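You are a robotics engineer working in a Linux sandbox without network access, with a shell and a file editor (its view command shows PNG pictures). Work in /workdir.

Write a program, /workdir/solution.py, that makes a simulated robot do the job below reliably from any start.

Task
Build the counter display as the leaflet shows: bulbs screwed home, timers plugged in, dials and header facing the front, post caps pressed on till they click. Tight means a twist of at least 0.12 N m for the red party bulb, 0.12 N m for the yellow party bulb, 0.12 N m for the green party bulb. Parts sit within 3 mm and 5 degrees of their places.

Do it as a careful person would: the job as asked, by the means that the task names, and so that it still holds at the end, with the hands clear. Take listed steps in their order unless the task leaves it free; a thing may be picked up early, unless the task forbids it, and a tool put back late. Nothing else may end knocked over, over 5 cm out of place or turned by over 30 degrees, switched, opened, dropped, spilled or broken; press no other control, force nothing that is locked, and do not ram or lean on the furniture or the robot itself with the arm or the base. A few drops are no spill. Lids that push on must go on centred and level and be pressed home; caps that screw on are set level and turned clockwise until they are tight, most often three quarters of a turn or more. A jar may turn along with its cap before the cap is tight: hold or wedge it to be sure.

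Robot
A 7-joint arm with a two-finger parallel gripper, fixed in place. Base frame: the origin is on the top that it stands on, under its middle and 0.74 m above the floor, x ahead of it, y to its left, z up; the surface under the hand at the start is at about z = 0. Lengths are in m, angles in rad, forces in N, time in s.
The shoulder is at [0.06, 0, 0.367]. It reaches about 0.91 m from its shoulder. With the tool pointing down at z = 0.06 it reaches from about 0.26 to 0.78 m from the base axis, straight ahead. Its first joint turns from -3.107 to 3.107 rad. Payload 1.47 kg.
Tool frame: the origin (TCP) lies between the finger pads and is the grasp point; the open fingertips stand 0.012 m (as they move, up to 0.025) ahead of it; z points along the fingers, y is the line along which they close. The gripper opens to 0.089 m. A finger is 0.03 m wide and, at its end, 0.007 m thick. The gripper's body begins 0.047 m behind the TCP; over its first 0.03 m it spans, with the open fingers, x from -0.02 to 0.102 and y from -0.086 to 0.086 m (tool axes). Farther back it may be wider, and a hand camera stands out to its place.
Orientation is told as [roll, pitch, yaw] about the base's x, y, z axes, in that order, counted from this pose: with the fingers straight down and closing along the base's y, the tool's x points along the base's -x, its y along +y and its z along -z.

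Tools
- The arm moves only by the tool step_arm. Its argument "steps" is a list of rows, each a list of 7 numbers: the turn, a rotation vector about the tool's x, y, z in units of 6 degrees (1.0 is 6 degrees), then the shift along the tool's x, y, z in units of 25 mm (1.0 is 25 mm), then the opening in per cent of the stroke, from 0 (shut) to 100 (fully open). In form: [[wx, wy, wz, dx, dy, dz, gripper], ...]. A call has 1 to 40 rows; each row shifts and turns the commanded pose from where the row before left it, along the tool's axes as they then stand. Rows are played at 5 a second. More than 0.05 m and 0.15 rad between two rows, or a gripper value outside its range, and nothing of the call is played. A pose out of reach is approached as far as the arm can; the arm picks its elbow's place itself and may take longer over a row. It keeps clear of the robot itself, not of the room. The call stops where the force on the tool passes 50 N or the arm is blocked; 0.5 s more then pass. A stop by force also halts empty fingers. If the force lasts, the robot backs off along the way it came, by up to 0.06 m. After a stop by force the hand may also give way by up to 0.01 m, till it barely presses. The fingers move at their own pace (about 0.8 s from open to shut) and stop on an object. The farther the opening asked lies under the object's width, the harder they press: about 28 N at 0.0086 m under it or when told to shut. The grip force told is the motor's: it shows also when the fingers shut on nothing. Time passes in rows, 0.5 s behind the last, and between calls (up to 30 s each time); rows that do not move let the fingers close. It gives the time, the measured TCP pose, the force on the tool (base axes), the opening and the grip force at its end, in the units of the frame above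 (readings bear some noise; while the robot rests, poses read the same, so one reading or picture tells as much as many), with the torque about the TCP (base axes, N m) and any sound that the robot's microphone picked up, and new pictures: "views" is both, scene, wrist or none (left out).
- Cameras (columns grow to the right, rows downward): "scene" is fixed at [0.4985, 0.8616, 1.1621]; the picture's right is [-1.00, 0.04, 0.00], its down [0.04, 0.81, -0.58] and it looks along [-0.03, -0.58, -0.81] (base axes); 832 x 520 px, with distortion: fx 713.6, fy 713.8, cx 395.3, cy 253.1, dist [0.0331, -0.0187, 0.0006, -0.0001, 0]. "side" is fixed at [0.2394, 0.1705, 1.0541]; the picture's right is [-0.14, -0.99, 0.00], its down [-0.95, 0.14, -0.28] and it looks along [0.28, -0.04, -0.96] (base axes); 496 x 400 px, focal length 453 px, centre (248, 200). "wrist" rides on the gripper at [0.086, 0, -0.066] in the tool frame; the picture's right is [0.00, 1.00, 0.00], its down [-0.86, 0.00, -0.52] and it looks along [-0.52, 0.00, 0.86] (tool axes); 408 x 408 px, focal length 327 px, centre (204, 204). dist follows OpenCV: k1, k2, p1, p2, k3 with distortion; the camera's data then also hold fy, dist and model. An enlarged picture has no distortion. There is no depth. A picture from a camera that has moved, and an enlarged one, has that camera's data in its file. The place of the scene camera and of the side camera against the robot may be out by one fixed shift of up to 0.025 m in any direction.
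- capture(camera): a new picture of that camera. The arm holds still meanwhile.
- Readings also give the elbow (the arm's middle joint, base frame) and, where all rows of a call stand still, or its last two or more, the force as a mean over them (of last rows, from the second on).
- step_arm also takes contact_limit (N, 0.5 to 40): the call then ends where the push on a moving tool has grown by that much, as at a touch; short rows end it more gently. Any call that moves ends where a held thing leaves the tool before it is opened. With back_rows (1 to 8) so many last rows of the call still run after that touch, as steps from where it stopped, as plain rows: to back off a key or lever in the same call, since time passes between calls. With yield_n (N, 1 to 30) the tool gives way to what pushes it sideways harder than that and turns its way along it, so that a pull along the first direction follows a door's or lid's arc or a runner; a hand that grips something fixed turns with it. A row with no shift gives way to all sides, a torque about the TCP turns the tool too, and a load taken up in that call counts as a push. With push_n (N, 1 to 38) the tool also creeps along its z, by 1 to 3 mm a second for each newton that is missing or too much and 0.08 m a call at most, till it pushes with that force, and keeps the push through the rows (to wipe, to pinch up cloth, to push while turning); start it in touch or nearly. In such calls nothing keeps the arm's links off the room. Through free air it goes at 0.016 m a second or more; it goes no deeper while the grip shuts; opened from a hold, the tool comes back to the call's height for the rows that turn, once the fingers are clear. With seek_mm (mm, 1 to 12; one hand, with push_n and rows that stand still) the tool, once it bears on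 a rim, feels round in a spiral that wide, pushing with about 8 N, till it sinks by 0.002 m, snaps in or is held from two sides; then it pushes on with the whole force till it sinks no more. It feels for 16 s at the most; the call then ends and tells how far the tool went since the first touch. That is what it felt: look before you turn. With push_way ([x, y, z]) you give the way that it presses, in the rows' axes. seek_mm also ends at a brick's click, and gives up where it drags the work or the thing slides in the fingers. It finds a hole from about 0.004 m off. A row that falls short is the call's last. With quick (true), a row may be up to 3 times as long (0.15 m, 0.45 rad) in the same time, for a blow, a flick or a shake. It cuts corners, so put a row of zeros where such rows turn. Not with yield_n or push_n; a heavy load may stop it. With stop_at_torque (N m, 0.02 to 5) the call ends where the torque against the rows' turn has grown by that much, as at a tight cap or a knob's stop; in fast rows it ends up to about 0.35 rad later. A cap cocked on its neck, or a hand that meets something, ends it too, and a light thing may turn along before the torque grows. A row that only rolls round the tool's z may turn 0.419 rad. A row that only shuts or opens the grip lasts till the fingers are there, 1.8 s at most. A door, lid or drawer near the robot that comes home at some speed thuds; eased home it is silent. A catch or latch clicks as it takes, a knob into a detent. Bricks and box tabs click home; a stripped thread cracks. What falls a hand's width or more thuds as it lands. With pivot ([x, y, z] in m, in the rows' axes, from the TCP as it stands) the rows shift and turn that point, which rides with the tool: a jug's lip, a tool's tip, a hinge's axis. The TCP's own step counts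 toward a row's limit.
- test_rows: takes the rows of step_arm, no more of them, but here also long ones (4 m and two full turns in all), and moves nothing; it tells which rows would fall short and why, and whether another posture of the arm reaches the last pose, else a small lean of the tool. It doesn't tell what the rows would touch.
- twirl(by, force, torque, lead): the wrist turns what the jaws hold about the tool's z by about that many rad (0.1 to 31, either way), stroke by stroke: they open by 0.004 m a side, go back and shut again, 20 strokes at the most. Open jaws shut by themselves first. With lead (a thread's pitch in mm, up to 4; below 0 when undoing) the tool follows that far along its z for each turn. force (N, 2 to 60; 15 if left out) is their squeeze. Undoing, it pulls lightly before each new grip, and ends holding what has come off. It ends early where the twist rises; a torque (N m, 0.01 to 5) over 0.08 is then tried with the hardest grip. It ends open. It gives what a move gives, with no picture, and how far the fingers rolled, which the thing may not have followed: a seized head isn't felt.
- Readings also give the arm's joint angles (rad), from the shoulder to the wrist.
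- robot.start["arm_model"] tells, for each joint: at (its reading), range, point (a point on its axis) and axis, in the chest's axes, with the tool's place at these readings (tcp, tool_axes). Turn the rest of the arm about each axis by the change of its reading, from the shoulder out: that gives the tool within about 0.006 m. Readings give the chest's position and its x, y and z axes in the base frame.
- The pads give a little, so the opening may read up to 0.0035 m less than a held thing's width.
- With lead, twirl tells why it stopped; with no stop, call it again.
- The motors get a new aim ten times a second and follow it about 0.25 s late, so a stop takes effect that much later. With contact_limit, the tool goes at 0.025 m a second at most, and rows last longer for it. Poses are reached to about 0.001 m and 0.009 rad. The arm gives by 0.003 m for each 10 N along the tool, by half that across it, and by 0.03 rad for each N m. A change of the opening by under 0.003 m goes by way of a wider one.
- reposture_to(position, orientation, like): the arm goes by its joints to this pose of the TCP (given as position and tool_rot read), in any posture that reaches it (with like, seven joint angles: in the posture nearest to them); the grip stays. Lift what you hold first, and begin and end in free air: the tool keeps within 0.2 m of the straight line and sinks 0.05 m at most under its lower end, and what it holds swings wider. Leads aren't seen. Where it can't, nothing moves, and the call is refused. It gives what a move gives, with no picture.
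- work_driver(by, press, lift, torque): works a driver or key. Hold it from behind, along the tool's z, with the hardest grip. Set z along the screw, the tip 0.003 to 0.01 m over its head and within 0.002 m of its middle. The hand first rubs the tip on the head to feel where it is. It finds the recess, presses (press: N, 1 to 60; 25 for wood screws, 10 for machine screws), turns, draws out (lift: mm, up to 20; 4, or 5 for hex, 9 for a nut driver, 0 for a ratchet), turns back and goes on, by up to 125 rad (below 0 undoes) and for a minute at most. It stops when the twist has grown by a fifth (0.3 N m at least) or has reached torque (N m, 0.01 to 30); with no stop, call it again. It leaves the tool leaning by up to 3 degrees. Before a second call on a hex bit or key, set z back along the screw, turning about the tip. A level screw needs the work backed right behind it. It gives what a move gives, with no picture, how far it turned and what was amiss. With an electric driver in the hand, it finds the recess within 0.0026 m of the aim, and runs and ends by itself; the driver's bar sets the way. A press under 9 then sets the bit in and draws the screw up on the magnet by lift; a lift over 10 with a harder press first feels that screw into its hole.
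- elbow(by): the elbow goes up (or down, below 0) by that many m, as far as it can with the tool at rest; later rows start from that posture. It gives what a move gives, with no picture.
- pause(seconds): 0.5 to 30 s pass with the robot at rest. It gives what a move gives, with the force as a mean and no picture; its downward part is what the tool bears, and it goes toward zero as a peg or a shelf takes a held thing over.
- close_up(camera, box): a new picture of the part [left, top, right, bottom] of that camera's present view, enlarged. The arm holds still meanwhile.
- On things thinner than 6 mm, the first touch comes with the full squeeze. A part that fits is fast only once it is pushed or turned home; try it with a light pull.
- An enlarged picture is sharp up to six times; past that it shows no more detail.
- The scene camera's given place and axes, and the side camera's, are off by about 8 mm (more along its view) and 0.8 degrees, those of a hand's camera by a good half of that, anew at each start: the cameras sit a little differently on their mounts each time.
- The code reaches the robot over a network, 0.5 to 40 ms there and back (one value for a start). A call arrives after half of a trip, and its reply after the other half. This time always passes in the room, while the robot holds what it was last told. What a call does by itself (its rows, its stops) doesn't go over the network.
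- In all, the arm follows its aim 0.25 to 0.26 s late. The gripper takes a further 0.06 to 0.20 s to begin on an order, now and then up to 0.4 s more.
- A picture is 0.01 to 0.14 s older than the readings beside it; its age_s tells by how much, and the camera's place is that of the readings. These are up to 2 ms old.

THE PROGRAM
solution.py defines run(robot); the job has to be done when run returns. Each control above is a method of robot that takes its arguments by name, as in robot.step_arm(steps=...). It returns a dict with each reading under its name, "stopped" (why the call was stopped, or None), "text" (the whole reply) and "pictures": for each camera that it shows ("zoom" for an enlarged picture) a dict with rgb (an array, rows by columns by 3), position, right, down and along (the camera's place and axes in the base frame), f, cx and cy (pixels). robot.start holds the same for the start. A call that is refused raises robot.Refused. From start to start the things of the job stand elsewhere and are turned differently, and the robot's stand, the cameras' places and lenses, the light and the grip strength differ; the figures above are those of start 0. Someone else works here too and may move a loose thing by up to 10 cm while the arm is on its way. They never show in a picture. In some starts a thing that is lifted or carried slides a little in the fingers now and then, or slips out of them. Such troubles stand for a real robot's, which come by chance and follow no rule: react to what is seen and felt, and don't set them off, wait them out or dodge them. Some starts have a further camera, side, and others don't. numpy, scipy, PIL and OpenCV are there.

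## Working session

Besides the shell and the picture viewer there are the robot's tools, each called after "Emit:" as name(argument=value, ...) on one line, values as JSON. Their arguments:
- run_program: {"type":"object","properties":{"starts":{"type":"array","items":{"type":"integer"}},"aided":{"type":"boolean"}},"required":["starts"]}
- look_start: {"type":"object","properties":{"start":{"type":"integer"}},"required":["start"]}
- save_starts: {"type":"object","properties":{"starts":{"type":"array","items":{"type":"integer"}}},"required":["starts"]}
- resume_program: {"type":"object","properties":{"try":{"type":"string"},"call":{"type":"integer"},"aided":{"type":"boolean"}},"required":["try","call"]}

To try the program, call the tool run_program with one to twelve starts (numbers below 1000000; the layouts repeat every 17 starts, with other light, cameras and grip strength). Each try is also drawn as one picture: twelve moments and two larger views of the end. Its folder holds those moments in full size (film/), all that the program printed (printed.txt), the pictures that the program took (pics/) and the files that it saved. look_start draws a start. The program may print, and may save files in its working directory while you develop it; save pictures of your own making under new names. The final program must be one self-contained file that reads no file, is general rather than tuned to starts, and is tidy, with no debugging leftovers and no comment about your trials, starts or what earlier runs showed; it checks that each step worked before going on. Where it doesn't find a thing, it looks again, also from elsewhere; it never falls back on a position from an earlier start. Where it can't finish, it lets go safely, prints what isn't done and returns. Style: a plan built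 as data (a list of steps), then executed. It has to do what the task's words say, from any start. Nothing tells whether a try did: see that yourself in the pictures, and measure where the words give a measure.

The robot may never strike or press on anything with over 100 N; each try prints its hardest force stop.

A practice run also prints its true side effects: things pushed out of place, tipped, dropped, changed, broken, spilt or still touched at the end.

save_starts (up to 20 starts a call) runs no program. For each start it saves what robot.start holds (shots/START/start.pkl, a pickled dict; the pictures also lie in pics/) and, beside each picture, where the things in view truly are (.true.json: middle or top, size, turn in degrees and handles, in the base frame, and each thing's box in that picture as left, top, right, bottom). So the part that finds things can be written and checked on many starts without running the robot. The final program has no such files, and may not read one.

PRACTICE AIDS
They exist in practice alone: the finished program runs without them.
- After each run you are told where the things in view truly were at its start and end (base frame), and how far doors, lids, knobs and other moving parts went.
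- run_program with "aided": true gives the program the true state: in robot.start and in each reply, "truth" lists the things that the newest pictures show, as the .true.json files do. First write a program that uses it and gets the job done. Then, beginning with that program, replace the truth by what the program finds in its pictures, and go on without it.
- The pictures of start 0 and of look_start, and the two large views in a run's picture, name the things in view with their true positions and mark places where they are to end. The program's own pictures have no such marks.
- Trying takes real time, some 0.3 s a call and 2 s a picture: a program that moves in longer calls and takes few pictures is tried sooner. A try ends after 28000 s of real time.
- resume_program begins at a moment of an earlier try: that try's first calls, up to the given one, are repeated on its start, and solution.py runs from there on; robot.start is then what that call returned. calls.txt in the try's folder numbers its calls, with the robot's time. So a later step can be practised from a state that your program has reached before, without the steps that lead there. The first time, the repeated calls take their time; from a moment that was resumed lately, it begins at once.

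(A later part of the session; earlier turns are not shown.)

View /tmp/m.png

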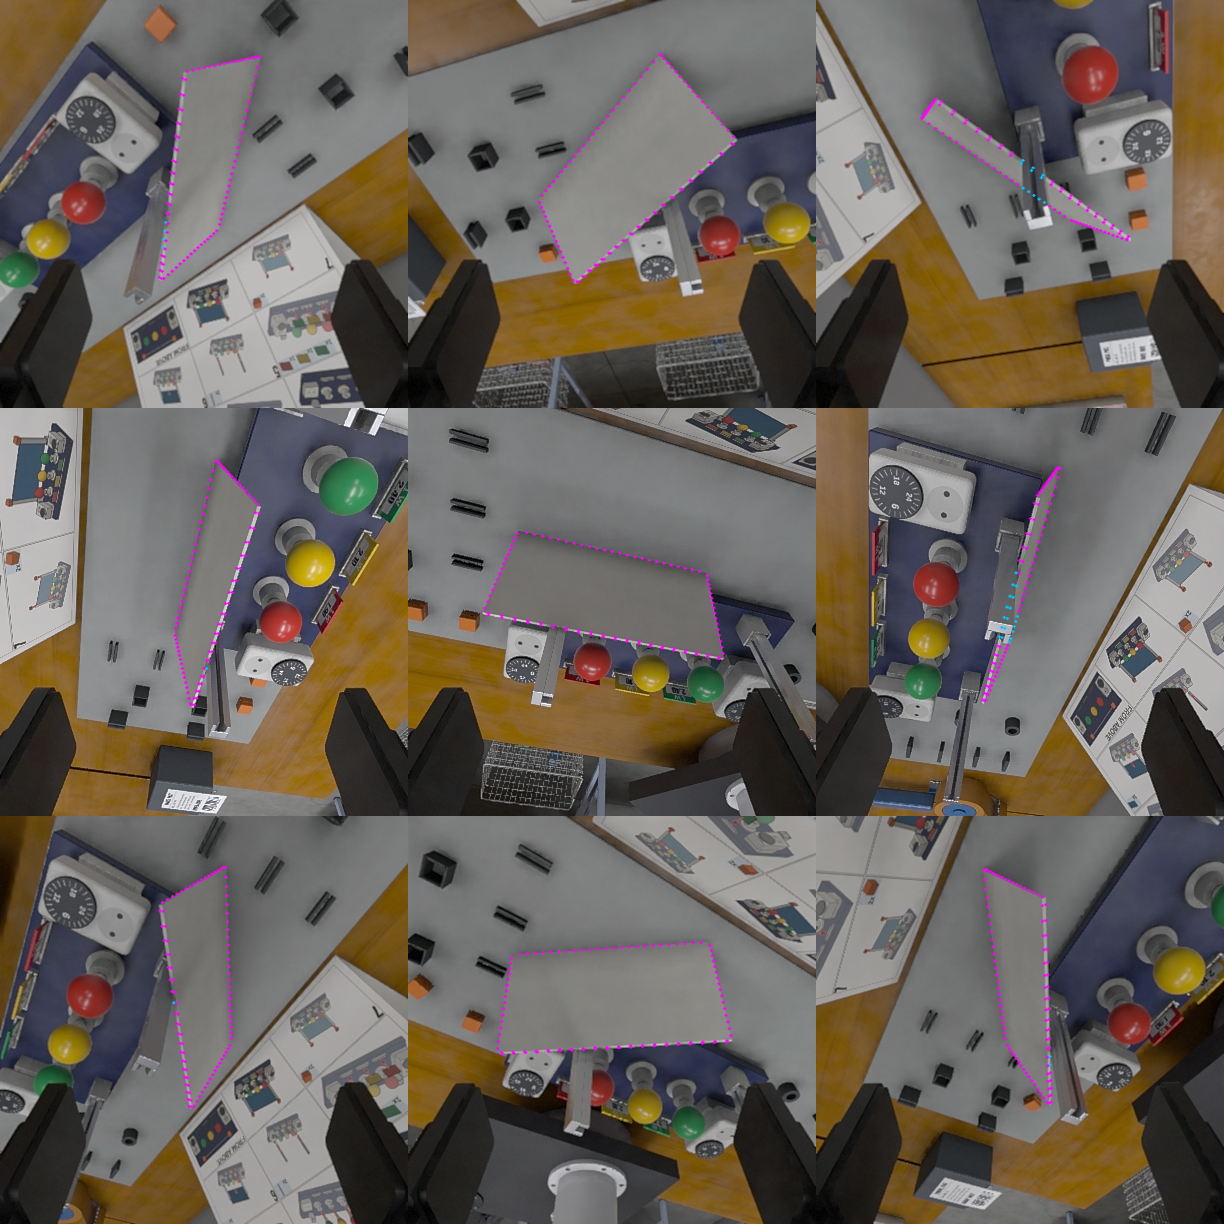

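```bash
cd /workdir; ls dev dev/src dev/bak; wc -l dev/src/*.py; awk 'length>120{print FILENAME": "FNR}' dev/src/*.py; nproc
```

```text
dev:
aid.py
bak
brief.py
build.sh
dump.py
e1.py
e10.py
e2.py
e20.py
e3.py
e4.py
e5.py
e6.py
e7.py
e8.py
e9.py
ed.py
exp_b.py
exp_base.py
exp_drag.py
exp_drop.py
exp_drop2.py
exp_edge.py
exp_face.py
exp_hand.py
exp_hdr.py
exp_hdrop.py
exp_look.py
exp_neck.py
exp_res.py
exp_see.py
exp_slot.py
kin0.py
lib0.py
mont.py
plan_map.py
plan_mc.py
plan_roll.py
plan_test.py
plan_test2.py
plan_test3.py
shapefit.py
show.py
spots.py
src
src_v1
src_v3a
t_bias.py
t_bulb.py
t_cam.py
t_cap.py
t_case.py
t_clutter.py
t_diag.py
t_groove.py
t_hand.py
t_list.py
t_pic.py
t_prof.py
t_prof2.py
t_reg.py
t_show.py
t_show2.py
t_sieve.py
t_study.py
t_tmp.py
t_tmp2.py
t_true.py
t_way.py
t_way2.py
t_way3.py
t_why.py
util.py
vis0.py
zoom.py

dev/bak:
src_031
src_037
src_042
src_043
src_045
src_050
src_052

dev/src:
00_head.py
10_kin.py
20_arm.py
30_vision.py
40_kit.py
50_parts.py
60_cell.py
70_eyes.py
80_build.py
90_main.py
    99 dev/src/00_head.py
   171 dev/src/10_kin.py
   124 dev/src/20_arm.py
   281 dev/src/30_vision.py
   109 dev/src/40_kit.py
   417 dev/src/50_parts.py
   206 dev/src/60_cell.py
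   495 dev/src/70_eyes.py
   570 dev/src/80_build.py
    51 dev/src/90_main.py
  2523 total
dev/src/80_build.py: 241
2
```

```bash
cd /workdir; cat dev/src/70_eyes.py
```

```text
# ---------------------------------------------------------------- looking with the hand camera

CLOSING_IN = (0.003, 0.002, 0.0012, 0.0007, 0.0005)


def is_sound(result, support=0.5):
    return result.support > support and result.count >= 20


def settle(views, kind, guess, slide):
    """The pose of a part that lies near the guess and in the same way, and the fit."""
    pivot, play, along = guess @ pose(kind.anchor), kind.play, 0.01
    if tilt_of(guess) > 0.3:
        pivot, play = pose(pivot[:3, 3]), (1e-4, 1e-4, 1e-4, 0.2)
    elif isinstance(kind, Card) and abs(unit(apply(inv(pivot), views[0].pose[:3, 3]))[1]) < 0.25:
        along = 0.0002
    return fit_pose(views, kind.outline, guess, (along, 0.01, play[0]), play[1:], CLOSING_IN, slide, pivot)


def recognise(views, kind, guesses, refine, trust=1.15):
    """Refines the guesses, trusting the later ones less; gives the best pose and its fit, or None."""
    best, least = None, 0
    for found, result in map(refine, guesses):
        if is_sound(result) and result.merit > least and all(kind.faces_right(view, found) for view in views):
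            best, least = (found, result), trust * result.merit
    return best


def likeness(view, kind, T, reach):
    """A quick measure of how well the part shows within reach of T."""
    seen = inv(view.pose) @ T
    shape = kind.outline(inv(seen)[:3, 3])[::2]
    shape = shape[view.sees(apply(T, shape[:, :3]))]
    if len(shape) < 10:
        return -1
    scale = view.focal[0] / apply(seen, kind.anchor)[2]
    return best_shift(view, shape, *edge_pixels(view, shape, seen), reach * scale, 8)[1] * len(shape) ** 0.3


def peaks(view, kind, marks):
    """The middles of the patches in which the marks of a part crowd, the densest first."""
    scale = view.focal[0] / norm(view.on_level(view.centre, 0.04) - view.pose[:3, 3])
    marks = cv2.GaussianBlur(marks, (0, 0), kind.blur * scale)
    span = scale * norm(np.ptp(kind.balls[:, :3], axis=0))
    pixels = np.stack(np.meshgrid(*map(np.arange, view.size)), -1)
    for _ in range(12):
        top = np.unravel_index(marks.argmax(), marks.shape)
        if marks[top] < 0.04:
            return
        near = norm(pixels - pixels[top], axis=2) < max(0.8 * span, 2 * kind.blur * scale)
        labels = cv2.connectedComponents((near & (marks > 0.4 * marks[top])).astype(np.uint8))[1]
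        patch = labels == labels[top]
        yield pixels[patch].mean(0)
        marks[cv2.GaussianBlur(patch.astype(np.float32), (0, 0), kind.blur * scale) > 0.05] = 0


class Sieve:
    """Finds the poses of a part that some views suggest, by rating a great many at once."""
    WAYS, SIGHTS, CHANCE = 16, unit(np.random.default_rng(0).normal(size=(300, 3))), np.random.default_rng(1)

    def __init__(self, kind, views, weights):
        self.kind, self.views = kind, views
        shapes = [kind.outline(kind.anchor + 0.25 * sight) for sight in self.SIGHTS]
        self.sizes = np.array([len(shape) for shape in shapes]) ** 0.3
        shapes = np.array([shape[np.linspace(0, len(shape) - 1, 40).astype(int)] for shape in shapes], np.float32)
        self.points = shapes[..., :3] - kind.anchor.astype(np.float32)
        planes = np.cross(self.points - 0.25 * self.SIGHTS[:, None], shapes[..., 3:6])
        self.tangents = shapes[..., 3:6] * np.sign((planes * shapes[..., 6:9]).sum(-1, keepdims=True), dtype=np.float32)
        mixes, sorts = np.unique(shapes[..., 9:].reshape(-1, 4), axis=0, return_inverse=True)
        self.layers = self.WAYS * sorts.reshape(shapes.shape[:2])
        self.traces = [np.dstack([self.trace(view, mix[:3], mix[3]) for mix in mixes]) * weight[..., None]
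                       for view, weight in zip(views, weights)]

    def trace(self, view, mix, either):
        """For each pixel and each outward direction: how clearly an edge of that sort shows."""
        rgb = cv2.GaussianBlur(view.rgb, (0, 0), 1.0)
        down, right = np.gradient(rgb @ mix) / (12 + rgb.mean(-1))
        angles = np.linspace(0, 2 * np.pi, self.WAYS, endpoint=False, dtype=np.float32)
        fall = -right[..., None] * np.cos(angles) - down[..., None] * np.sin(angles)
        aslant = np.abs(np.roll(fall, self.WAYS // 4, axis=2))
        return np.sqrt(ramp((np.abs(fall) if either else fall) - 1.5 * aslant, 0.004, 0.06))

    @staticmethod
    def spread(trace, reach):
        """Lets each edge count within a reach, in pixels, but only as far as it stands out from its surroundings."""
        size = int(2 * reach) | 1
        near = cv2.blur(cv2.dilate(trace, np.ones((size, size))), (size, size))
        return near - cv2.blur(near, (6 * size, 6 * size))

    def rate(self, maps, rotations, places):
        """How well the part shows in each of these rotations, with its anchor at these places."""
        scores = 0
        for view, layers in zip(self.views, maps):
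            sights = (np.einsum('ni,nij->nj', view.pose[:3, 3] - places, rotations) @ self.SIGHTS.T).argmax(1)
            turned = (rotations.transpose(0, 2, 1) @ view.pose[:3, :3]).astype(np.float32)
            points = self.points[sights] @ turned + apply(inv(view.pose), places)[:, None].astype(np.float32)
            (x, y, z), (u, v, w) = np.moveaxis(points, 2, 0), np.moveaxis(self.tangents[sights] @ turned, 2, 0)
            ways = np.rint(np.arctan2(z * u - x * w, y * w - z * v) * (self.WAYS / 2 / np.pi)).astype(int) % self.WAYS
            column, row = (np.clip(across / z * float(focal) + float(middle) + 0.5, 0, size - 1).astype(int)
                           for across, focal, middle, size in zip((x, y), view.focal, view.centre, view.size))
            scores = scores + layers[row, column, self.layers[sights] + ways].mean(1) * self.sizes[sights]
        return scores

    def scatter(self, centre, level, count):
        """Random poses round a point: a quarter rest on the level, the rest are turned any way, on it or above."""
        kind, chance = self.kind, self.CHANCE
        rests = np.array([rest[:3, :3] for _, rest in kind.rests])[chance.integers(len(kind.rests), size=count)]
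        rests = Rotation.from_rotvec(chance.uniform(0, 2 * np.pi, (count, 1)) * Z).as_matrix() @ rests
        leaning = np.arange(count) % 4 > 0
        rotations = np.where(leaning[:, None, None], Rotation.random(count, chance).as_matrix(), rests)
        heights = np.max([np.abs(rotations[:, 2]) @ half + rounding - rotations[:, 2] @ (B[:3, 3] - kind.anchor)
                          for B, half, rounding in kind.blocks], axis=0)
        return rotations, np.c_[centre[:2] + 1.3 * kind.blur * chance.normal(size=(count, 2)),
                                level + heights + leaning * chance.uniform(0, 0.04, count)]

    def guesses(self, centre, level):
        """The likeliest poses round a point; ever fewer of them climb on ever sharper maps."""
        kind, chance = self.kind, self.CHANCE
        rotations, places = self.scatter(centre, level, 150000)
        lever = np.ptp(kind.balls[:, :3], axis=0).max() / 2 + 0.01
        for tolerance, count, rounds in ((0.004, 1500, 60), (0.002, 250, 120), (0.001, 60, 160)):
            maps = [self.spread(trace, tolerance * view.focal[0] / norm(centre - view.pose[:3, 3]))
                    for view, trace in zip(self.views, self.traces)]
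            scores = np.concatenate([self.rate(maps, rotations[i:i + 2000], places[i:i + 2000])
                                     for i in range(0, len(places), 2000)])
            best = np.argsort(-scores)[:count]
            rotations, places, scores = rotations[best], places[best], scores[best]
            for _ in range(rounds):
                turn, shift = chance.normal(size=(2, count, 3)) * tolerance * chance.uniform(0.2, 2, (count, 1))
                turned, shifted = Rotation.from_rotvec(turn / lever).as_matrix() @ rotations, places + shift
                rating = self.rate(maps, turned, shifted)
                better = rating > scores
                rotations[better], places[better], scores[better] = turned[better], shifted[better], rating[better]
        found = []
        for i in np.argsort(-scores):
            T = pose(places[i], Rotation.from_matrix(rotations[i]).as_rotvec()) @ pose(-kind.anchor)
            if not any(is_near(kind.nearest(T, other), other, 0.005, 12 * DEG) for other in found):
                found.append(T)
        return found[:5]


def make_out(views, kind, guesses):
    """The pose near one of the guesses that the views bear out best, and the fit; or None."""
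    def refine(guess):
        return fit_pose(views, kind.outline, guess, 0.01, 0.2, CLOSING_IN, pivot=guess @ pose(kind.anchor))

    best, _ = max(map(refine, guesses), key=lambda pair: pair[1].merit)
    return recognise(views, kind, best @ np.array(kind.lookalike), refine, 1.0)


class Eyes:
    """Finds the kit and its parts, and sees how a part lies in the hand."""

    def __init__(self, cell):
        self.cell, self.arm = cell, cell.arm
        self.mount, self.balance = np.eye(4), 1.0
        self.blemishes = []

    def view(self, box=None):
        view = View(self.arm.picture(box), self.mount, self.balance)
        view.fingers = moved(self.arm.tool, finger_blocks(self.arm.gap))
        if self.cell.held:
            self.cell.held.pose = self.arm.tool @ self.cell.hold
        return view

    def focus(self, view, part=None):
        """Sets what may hide a part, or else the plinth, in this view."""
        cell = self.cell
        view.screens = view.fingers + cell.part_blocks(part)
        if part:
            view.screens += moved(cell.kit, PLINTH) + moved(cell.board, BOARD[1:])
        return view

    def viewpoints(self, point, distance, sides, slant, part, margin):
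        """The few best poses of the tool for a view of a point."""
        cell = self.cell
        aim = apply(CAMERA_IN_TOOL, distance * unit(np.array((0, -0.08, 1))))
        ways = np.array(list(itertools.product(np.arange(12) * 30 * DEG, np.array((-20, -5, 10, 25)) * DEG)))
        poses = np.array([hand_pose(point, *way) @ pose(-aim) for way in ways])
        costs = cell.rate(poses[:, None], self.arm.balls(), cell.blocks(), margin)
        costs += 2 * np.abs(27 * DEG - ways[:, 1] - slant)
        if sides is not None:
            costs += 1.5 * np.abs(wrap(ways[:, :1] - sides)).min(1)
        if part:
            spots = apply(part.pose, part.kind.balls[:, :3]) + point - part.place
            costs += [3 * screened(eye, spots, cell.blocks(part)).mean() for eye in (poses @ CAMERA_IN_TOOL)[:, :3, 3]]
        return [poses[i] for i in np.argsort(costs)[:4] if np.isfinite(costs[i])]

    def look_at(self, point, distance, sides=None, slant=20 * DEG, part=None, margin=0.015):
        """A view of a point, if it can be had from that distance, one of those azimuths and at that slant."""
        for farther in (0, 0.06, 0.13, 0.22):
            for goal in self.viewpoints(point, distance + farther, sides, slant, part, margin):
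                try:
                    self.cell.travel(goal)
                    return self.view()
                except Lost:
                    raise
                except Trouble:
                    continue
        raise Trouble('there is no place to look from')

    def glance(self):
        """The kit's rough pose from the fixed cameras; the arm makes way for them if it has to."""
        arm = self.arm
        cameras = [name for name in ('scene', 'side') if name in arm.robot.start['pictures']]
        for swing in (0, 0.9, -0.9, 0.01):
            if swing:
                self.cell.travel(hand_pose((0.06 + 0.33 * np.cos(swing), 0.33 * np.sin(swing), 0.42), swing))
            for name in cameras + ['wrist']:
                kit = find_plinth(View(arm.robot.capture(camera=name)['pictures'][name]))
                if kit is not None:
                    yield kit

    def survey(self, homes):
        """Finds the kit, measures the hand camera's mount on the plinth, and looks where the parts are."""
        cell = self.cell
        for kit in self.glance():
            self.lay_out(kit, homes)
            first = self.look_at(apply(kit, 0.05 * Z), 0.38, slant=10 * DEG, margin=0.06)
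            kit = find_plinth(first)
            if kit is not None:
                break
        else:
            raise Trouble('the plinth is not to be seen')
        self.lay_out(kit, homes)
        self.balance = white_balance(first, kit)
        views, heading = [first], azimuth(kit[:, 0])
        for at, distance, side, slant in (((0.27, 0.07, 0.05), 0.34, 180, 15), ((0.13, 0, 0.06), 0.17, 90, 30),
                                          ((0, -0.01, 0.06), 0.19, 200, 30), ((-0.13, 0, 0.06), 0.17, 0, 30),
                                          ((-0.27, 0.07, 0.08), 0.36, 0, 20)):
            views.append(self.look_at(apply(cell.kit, at), distance, heading + side * DEG, slant * DEG, margin=0.03))
            self.align(views)
        if self.align(views).support < 0.5:
            raise Trouble('the pictures of the plinth do not agree')
        self.lay_out(cell.kit, homes)
        overviews = [views[1] if apply(inv(cell.kit), part.place)[0] > 0 else views[-1] for part in cell.parts]
        for part, view in zip(cell.parts, overviews):
            self.track(part, view)
        for part, view in zip(cell.parts, overviews):
            if not part.seen:
                self.search(part, view)
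        if all(part.seen for part in cell.parts):
            self.blemishes = [(view, cv2.dilate(self.marks(view), np.ones((5, 5)))) for view in views[:2] + views[-1:]]

    def lay_out(self, kit, homes):
        self.cell.kit = self.cell.board = kit
        self.cell.parts = [Part(kind, kit @ home) for kind, home in homes]

    def align(self, views):
        """Refines the kit's pose and the camera's mount on all views so far."""
        for view in views:
            self.focus(view)
        self.cell.kit, self.mount, result = calibrate(
            views, self.cell.kit, self.mount, (0.01, 0.01, 1e-5, 1e-5, 1e-5, 0.03), (0.005,) * 3 + (0.012,) * 3, 0.012)
        for view in views:
            view.pose = view.given @ self.mount
        return result

    def check_plinth(self, view):
        """Follows the plinth if it has shifted a little; False if it is not where it was."""
        kit, result = fit_pose([self.focus(view)], plinth_outline, self.cell.kit, (0.002, 0.002, 1e-6),
                               (1e-6, 1e-6, 0.003), (0.003, 0.0015, 0.0008, 0.0005))
        if result.support > 0.5 and result.count > 40:
            self.cell.move_kit(kit)
        return result.support > 0.5 or result.tried < 40

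    def refind_plinth(self):
        cell = self.cell
        for side in np.arange(3) * 120 * DEG:
            view = self.focus(self.look_at(apply(cell.kit, 0.05 * Z), 0.34, side, 10 * DEG, margin=0.04))
            fits = [fit_pose([view], plinth_outline, guess, (0.01, 0.01, 1e-6), (1e-6, 1e-6, 0.05),
                             (0.005, 0.003, 0.002, 0.001, 0.0006), 0.02) for guess in [cell.kit] + plinth_guesses(view)]
            kit, result = max(fits, key=lambda pair: pair[1].merit)
            if result.support > 0.55 and result.count > 40:
                return cell.move_kit(kit)
        raise Trouble('the plinth is not to be seen')

    def track(self, part, view):
        """Whether a view shows the part about where it was; its pose is then brought up to date."""
        kind, views = part.kind, [self.focus(view, part)]
        guesses = kind.bedded(part.pose, self.cell.level(part.place)) @ np.array(kind.doubts)
        found = recognise(views, kind, guesses, lambda guess: settle(views, kind, guess, 0.008))
        part.seen = (bool(found) and is_sound(found[1], 0.65 if tilt_of(found[0]) < 0.3 else 0.55)
                     and self.is_possible(part, found[0]))
        if part.seen:
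            part.pose = found[0]
        return part.seen

    def unclaimed(self, view, part=None):
        """A picture of how likely a stray part is to show at each pixel, given the known things."""
        cell, eye = self.cell, view.pose[:3, 3]
        pixels = np.stack(np.meshgrid(np.arange(1, view.size[0], 3), np.arange(1, view.size[1], 3)), -1)
        points = view.on_level(pixels, -0.003).reshape(-1, 3)

        def shadow(blocks, operation=cv2.MORPH_DILATE):
            mask = screened(eye, points, blocks).reshape(pixels.shape[:2])
            return cv2.morphologyEx(mask.astype(np.uint8), operation, np.ones((4, 4)))

        coloured = [piece for other in cell.parts if other.seen and other.kind.colour and other is not part
                    for piece in moved(other.pose, other.kind.blocks)]
        known = shadow(view.fingers + STAND + moved(cell.board, BACKDROP[:2]) + coloured)
        if not (part and part.kind.colour):
            known |= shadow(moved(cell.kit, FITTINGS + ROSES) + moved(cell.board, BOARD[1:] + LABEL))
            known |= shadow(cell.part_blocks(part))
            for B, half, _ in moved(cell.kit, PLINTH[-1:]) + moved(cell.board, BOARD[:1]):
                known |= shadow([(B, half, 0)], cv2.MORPH_GRADIENT)
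                known |= shadow([(raised(B, half[2]), half * (1, 1, 0.01), 0)], cv2.MORPH_GRADIENT)
            for earlier, blemishes in self.blemishes:
                known |= earlier.look_up(blemishes, view.on_level(pixels, BOARD_TOP)) > 0.3
        return cv2.resize((1 - known) * (0.3 + 0.7 * shadow(moved(cell.board, BOARD[:1]))), tuple(view.size))

    def marks(self, view, part=None):
        """A picture of what hints at a stray part: its colour, or else the edges of something grey."""
        if part and part.kind.colour:
            return part.kind.colour.paint(view.rgb) * self.unclaimed(view, part)
        light = np.log(view.rgb.mean(-1) + 15)
        sharp, soft = (np.hypot(*np.gradient(cv2.GaussianBlur(light, (0, 0), size))) for size in (1.0, 4.0))
        grey = cv2.dilate(ramp(view.rgb.min(-1) / (view.rgb.max(-1) + 10), 0.6, 0.7), np.ones((5, 5)))
        return ramp(sharp - soft, 0.005, 0.015) * grey * self.unclaimed(view, part)

    def study(self, part, centre):
        """Looks from several sides at what lies near a point; True if that is the part, whose pose is then known.

        A cap that lies on its side gets a further look, at one end, to tell its mouth from its top.
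        """
        kind, views, pixels, sides = part.kind, [], [], np.arange(12) * 30 * DEG
        for _ in range(3):
            aim = np.r_[centre[:2], max(centre[2], kind.anchor[2])]
            view = self.focus(self.look_at(aim, 0.19 + kind.anchor[2], sides, 30 * DEG, part), part)
            sides = sides[np.abs(wrap(sides - azimuth(self.arm.tool[:, 0]))) > 75 * DEG]
            pixel = next((pixel for pixel in peaks(view, kind, self.marks(view, part))
                          if norm(view.on_level(pixel, centre[2]) - centre) < 0.04 + kind.anchor[2]), None)
            if pixel is not None:
                views, pixels = views + [view], pixels + [pixel]
                centre = meeting(views, pixels, centre)
            if not views:
                return False
            if len(views) > 1 and self.identify(part, views, centre):
                if isinstance(kind, Cap) and abs(part.pose[2, 2]) < 0.6:
                    ends = azimuth(part.pose[:, 2]) + np.array((0, np.pi))
                    views.append(self.focus(self.look_at(part.place, 0.16, ends, 50 * DEG, part), part))
                    self.identify(part, views, part.place)
                return True
        return False

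    def identify(self, part, views, centre):
        """Whether some views, each of which may be a little off, show the part near a point.

        It is only taken to lean if that fits clearly better and there is something to lean on.
        """
        kind = part.kind
        sieve = Sieve(kind, views, [np.float32(0.4 + 0.6 * (self.unclaimed(view, part) > 0.15)) for view in views])
        found = make_out(views, kind, sieve.guesses(centre, self.cell.level(centre)))
        if found:
            level = self.cell.level(apply(found[0], kind.anchor))
            resting = settle(views, kind, kind.bedded(found[0], level, 4), 0.002)
            propped = room(found[0][None], kind.balls, self.cell.props(part, level))[0] < 0.008
            T, result = resting if resting[1].merit > (0.85 if propped else 0.6) * found[1].merit else found
            result.count = max(result.count, sum(fit_pose([view], kind.outline, T, 0.001, 1e-4, CLOSING_IN[2:])[1].count
                                                 for view in views))
            if is_sound(result, 0.8 if len(views) < 3 else 0.59) and self.is_possible(part, T):
                part.pose, part.seen = kind.bedded(nearest(T, kind.twins, part.pose), level), True
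        return part.seen

    def is_possible(self, part, T):
        """Whether a part can be at this pose: near the board, not sunk into anything, and not in another's place."""
        cell, place, balls = self.cell, apply(T, part.kind.anchor), part.kind.balls
        solids = [TABLE] + moved(cell.kit, PLINTH[-1:]) + moved(cell.board, BOARD[:1])
        return (cell.is_near_board(place) and room(T[None], balls, solids)[0] > -0.007
                and all(norm(place - other.place) > 0.012 for other in cell.parts if other.seen and other is not part))

    def spot(self, part, view, tried):
        """Studies the places in a view that hint at a part, but for those already tried; True if it is found."""
        for pixel in itertools.islice(peaks(view, part.kind, self.marks(view, part)), 3):
            point = view.on_level(pixel, 0.1 if self.cell.level(view.on_level(pixel, 0.1)) > 0.08 else 0.035)
            if self.cell.is_near_board(point) and all(norm(point - other) > 0.03 for other in tried):
                tried.append(point)
                if self.study(part, point):
                    return True
        return False

    def search(self, part, view=None):
        """Looks for a part: in the given view, from round where it was, and then all over the board."""
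        cell, tried, part.seen = self.cell, [], False
        near = np.r_[part.place[:2], 0.04]
        stations = sorted((apply(cell.board, (x, y, 0.04)) for y in (0.1, -0.15) for x in (-0.35, 0, 0.35)),
                          key=lambda point: norm(point - near))
        for i, point in enumerate([None] * bool(view) + [near] * 2 + stations):
            with contextlib.suppress(Trouble):
                if point is not None:
                    cell.open_to(STROKE)
                    view = self.look_at(point, 0.28 + part.kind.anchor[2] if point is near else 0.38, 2.2 * i, 15 * DEG)
                if self.track(part, view) or self.spot(part, view, tried):
                    return

    def retrace(self, part, haunts):
        """Looks whether a part that left the fingers right over one of its haunts has dropped into it."""
        fallen = raised(part.pose, self.cell.level(part.place) - part.pose[2, 3])
        for T in haunts:
            if norm((T - fallen)[:2, 3]) < 0.02:
                part.pose = T
                self.cell.open_to(STROKE)
                if self.track(part, self.look_at(part.place, 0.2 + part.kind.anchor[2], slant=40 * DEG, part=part)):
                    return
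        part.pose = fallen

    def face(self, part):
        """Looks at the face of a standing card, since its edge does not show where it is along its length."""
        if tilt_of(part.pose) > 0.3:
            return
        kind, believed = part.kind, part.pose
        view = self.look_at(part.place, 0.16 + 2.5 * kind.anchor[2], azimuth(believed[:, 0]) + FACES, 40 * DEG, part)
        if not self.track(part, view):
            part.pose = max((believed @ pose(share * kind.HALF * X) for share in np.linspace(-1, 1, 25)),
                            key=lambda T: likeness(view, kind, T, 0.006))
        if not (part.seen or self.track(part, view)):
            part.pose = believed
            self.search(part, view)

    def review(self, point):
        """Looks whether the loose parts round a point are still where they were."""
        self.cell.open_to(STROKE)
        view = self.look_at(point, 0.3)
        near = [part for part in self.cell.parts if not part.fitted and norm(part.place - point) < 0.13]
        for part in [part for part in near if not self.track(part, view)]:
            self.search(part, view)

    def check_hold(self, view, rolls):
        """Measures how the part lies between the pads, where it can slide down and turn."""
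        cell, part, tool = self.cell, self.cell.held, self.arm.tool
        kind, seen, view = part.kind, inv(self.arm.camera @ self.mount), self.focus(view, part)
        plumb = pose(0.012 * Z, np.arctan2(-tool[2, 0], -tool[2, 2]) * Y)
        free = (0.002 * kind.sway, 0.0002, 0.003, 0.001 + 0.2 * max(rolls), kind.sway / 8, 0.001)

        def shifted(hold, values):
            return plumb @ nudge(values) @ inv(plumb) @ hold

        def measure(views, hold, reaches, slide=0.0):
            result = fit([(self.focus(each, part), kind.outline, lambda values: seen @ shifted(hold, values))
                          for each in views], free, reaches, slide)
            return shifted(hold, result.values), result

        def rating(pair):
            change = inv(plumb) @ pair[0] @ inv(cell.hold) @ plumb
            across, _, down = change[:3, 3]
            doubt = 25 * (abs(across) + max(-down, 0)) + 4 * abs(down) + 0.5 * norm(turn_of(change))
            return pair[1].merit * pair[1].support * (1 - doubt)

        swings = np.linspace(-kind.sway, kind.sway, 17)
        trials = [shifted(cell.hold, (0, 0, slide, roll, swing, 0))
                  for roll in rolls for slide in (0, 0.006, 0.012, 0.018) for swing in swings]
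        trials.sort(key=lambda trial: -likeness(view, kind, tool @ trial, 0.004))
        fits = ([measure([view], cell.hold, (0.0012, 0.0012, 0.0007))]
                + [measure([view], trial, (0.002, 0.0012, 0.0007), 0.004) for trial in trials[:8]])
        hold, result = max(fits, key=rating)
        if is_sound(result):
            points = apply(tool @ hold, kind.outline(inv(seen @ hold)[:3, 3])[:, :3])
            points = points[view.sees(points)]
            rows = view.project(points)[:, 1]
            views = [view, self.view(view.box_around(points[rows < rows.min() + 60], 25))]
            trials = [trial for trial, _ in fits] + [shifted(trial, (0, 0, 0, 0, swing / 7, 0))
                                                     for trial in (cell.hold, hold) for swing in swings[1::2]]
            closer, result = max((measure(views, trial, (0.001, 0.0006, 0.0004)) for trial in trials), key=rating)
            cell.carry(part, closer if is_sound(result, 0.4) else hold)

    def shows_home(self, part, goal, views):
        """Whether the views show a part at its goal, to within 3 mm and 5 degrees.  Once fitted, it cannot turn."""
        kind, views = part.kind, [self.focus(view, part) for view in views]
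        goal = nearest(goal, kind.alike + kind.twins, part.pose)
        guesses = [goal] if part.fitted else nearest(goal, kind.misfits, part.pose) @ np.array(kind.misfits)
        found = recognise(views, kind, guesses, lambda guess: fit_pose(
            views, kind.outline, guess, (0.0001, 0.0001, 0.006), kind.wobble, (0.004, *CLOSING_IN)))
        part.seen = bool(found)
        if part.seen:
            part.pose = found[0]
        return part.seen and misplacement(kind, part.pose, goal) < 1

    def inspect(self, part, goal):
        """Looks, from several sides if need be, whether a part is at its goal."""
        kind, views = part.kind, []
        for sides in kind.sights:
            distance = 0.13 + 2 * kind.anchor[2] * (1 + 0.7 * bool(views))
            part.seen = True
            views.append(self.look_at(apply(goal, kind.anchor), distance, azimuth(goal[:, 0]) + sides, 45 * DEG, part))
            if self.shows_home(part, goal, views):
                return True
        return False


def misplacement(kind, T, goal):
    """How far a part is from its place, as a share of what is allowed.  It cannot lie deeper than its seat."""
    x, y, z = apply(T, kind.anchor) - apply(goal, kind.anchor)
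    return max(norm((x, y, max(z, 0))) / 0.003, apart(T, goal)[1] / (5 * DEG))
```

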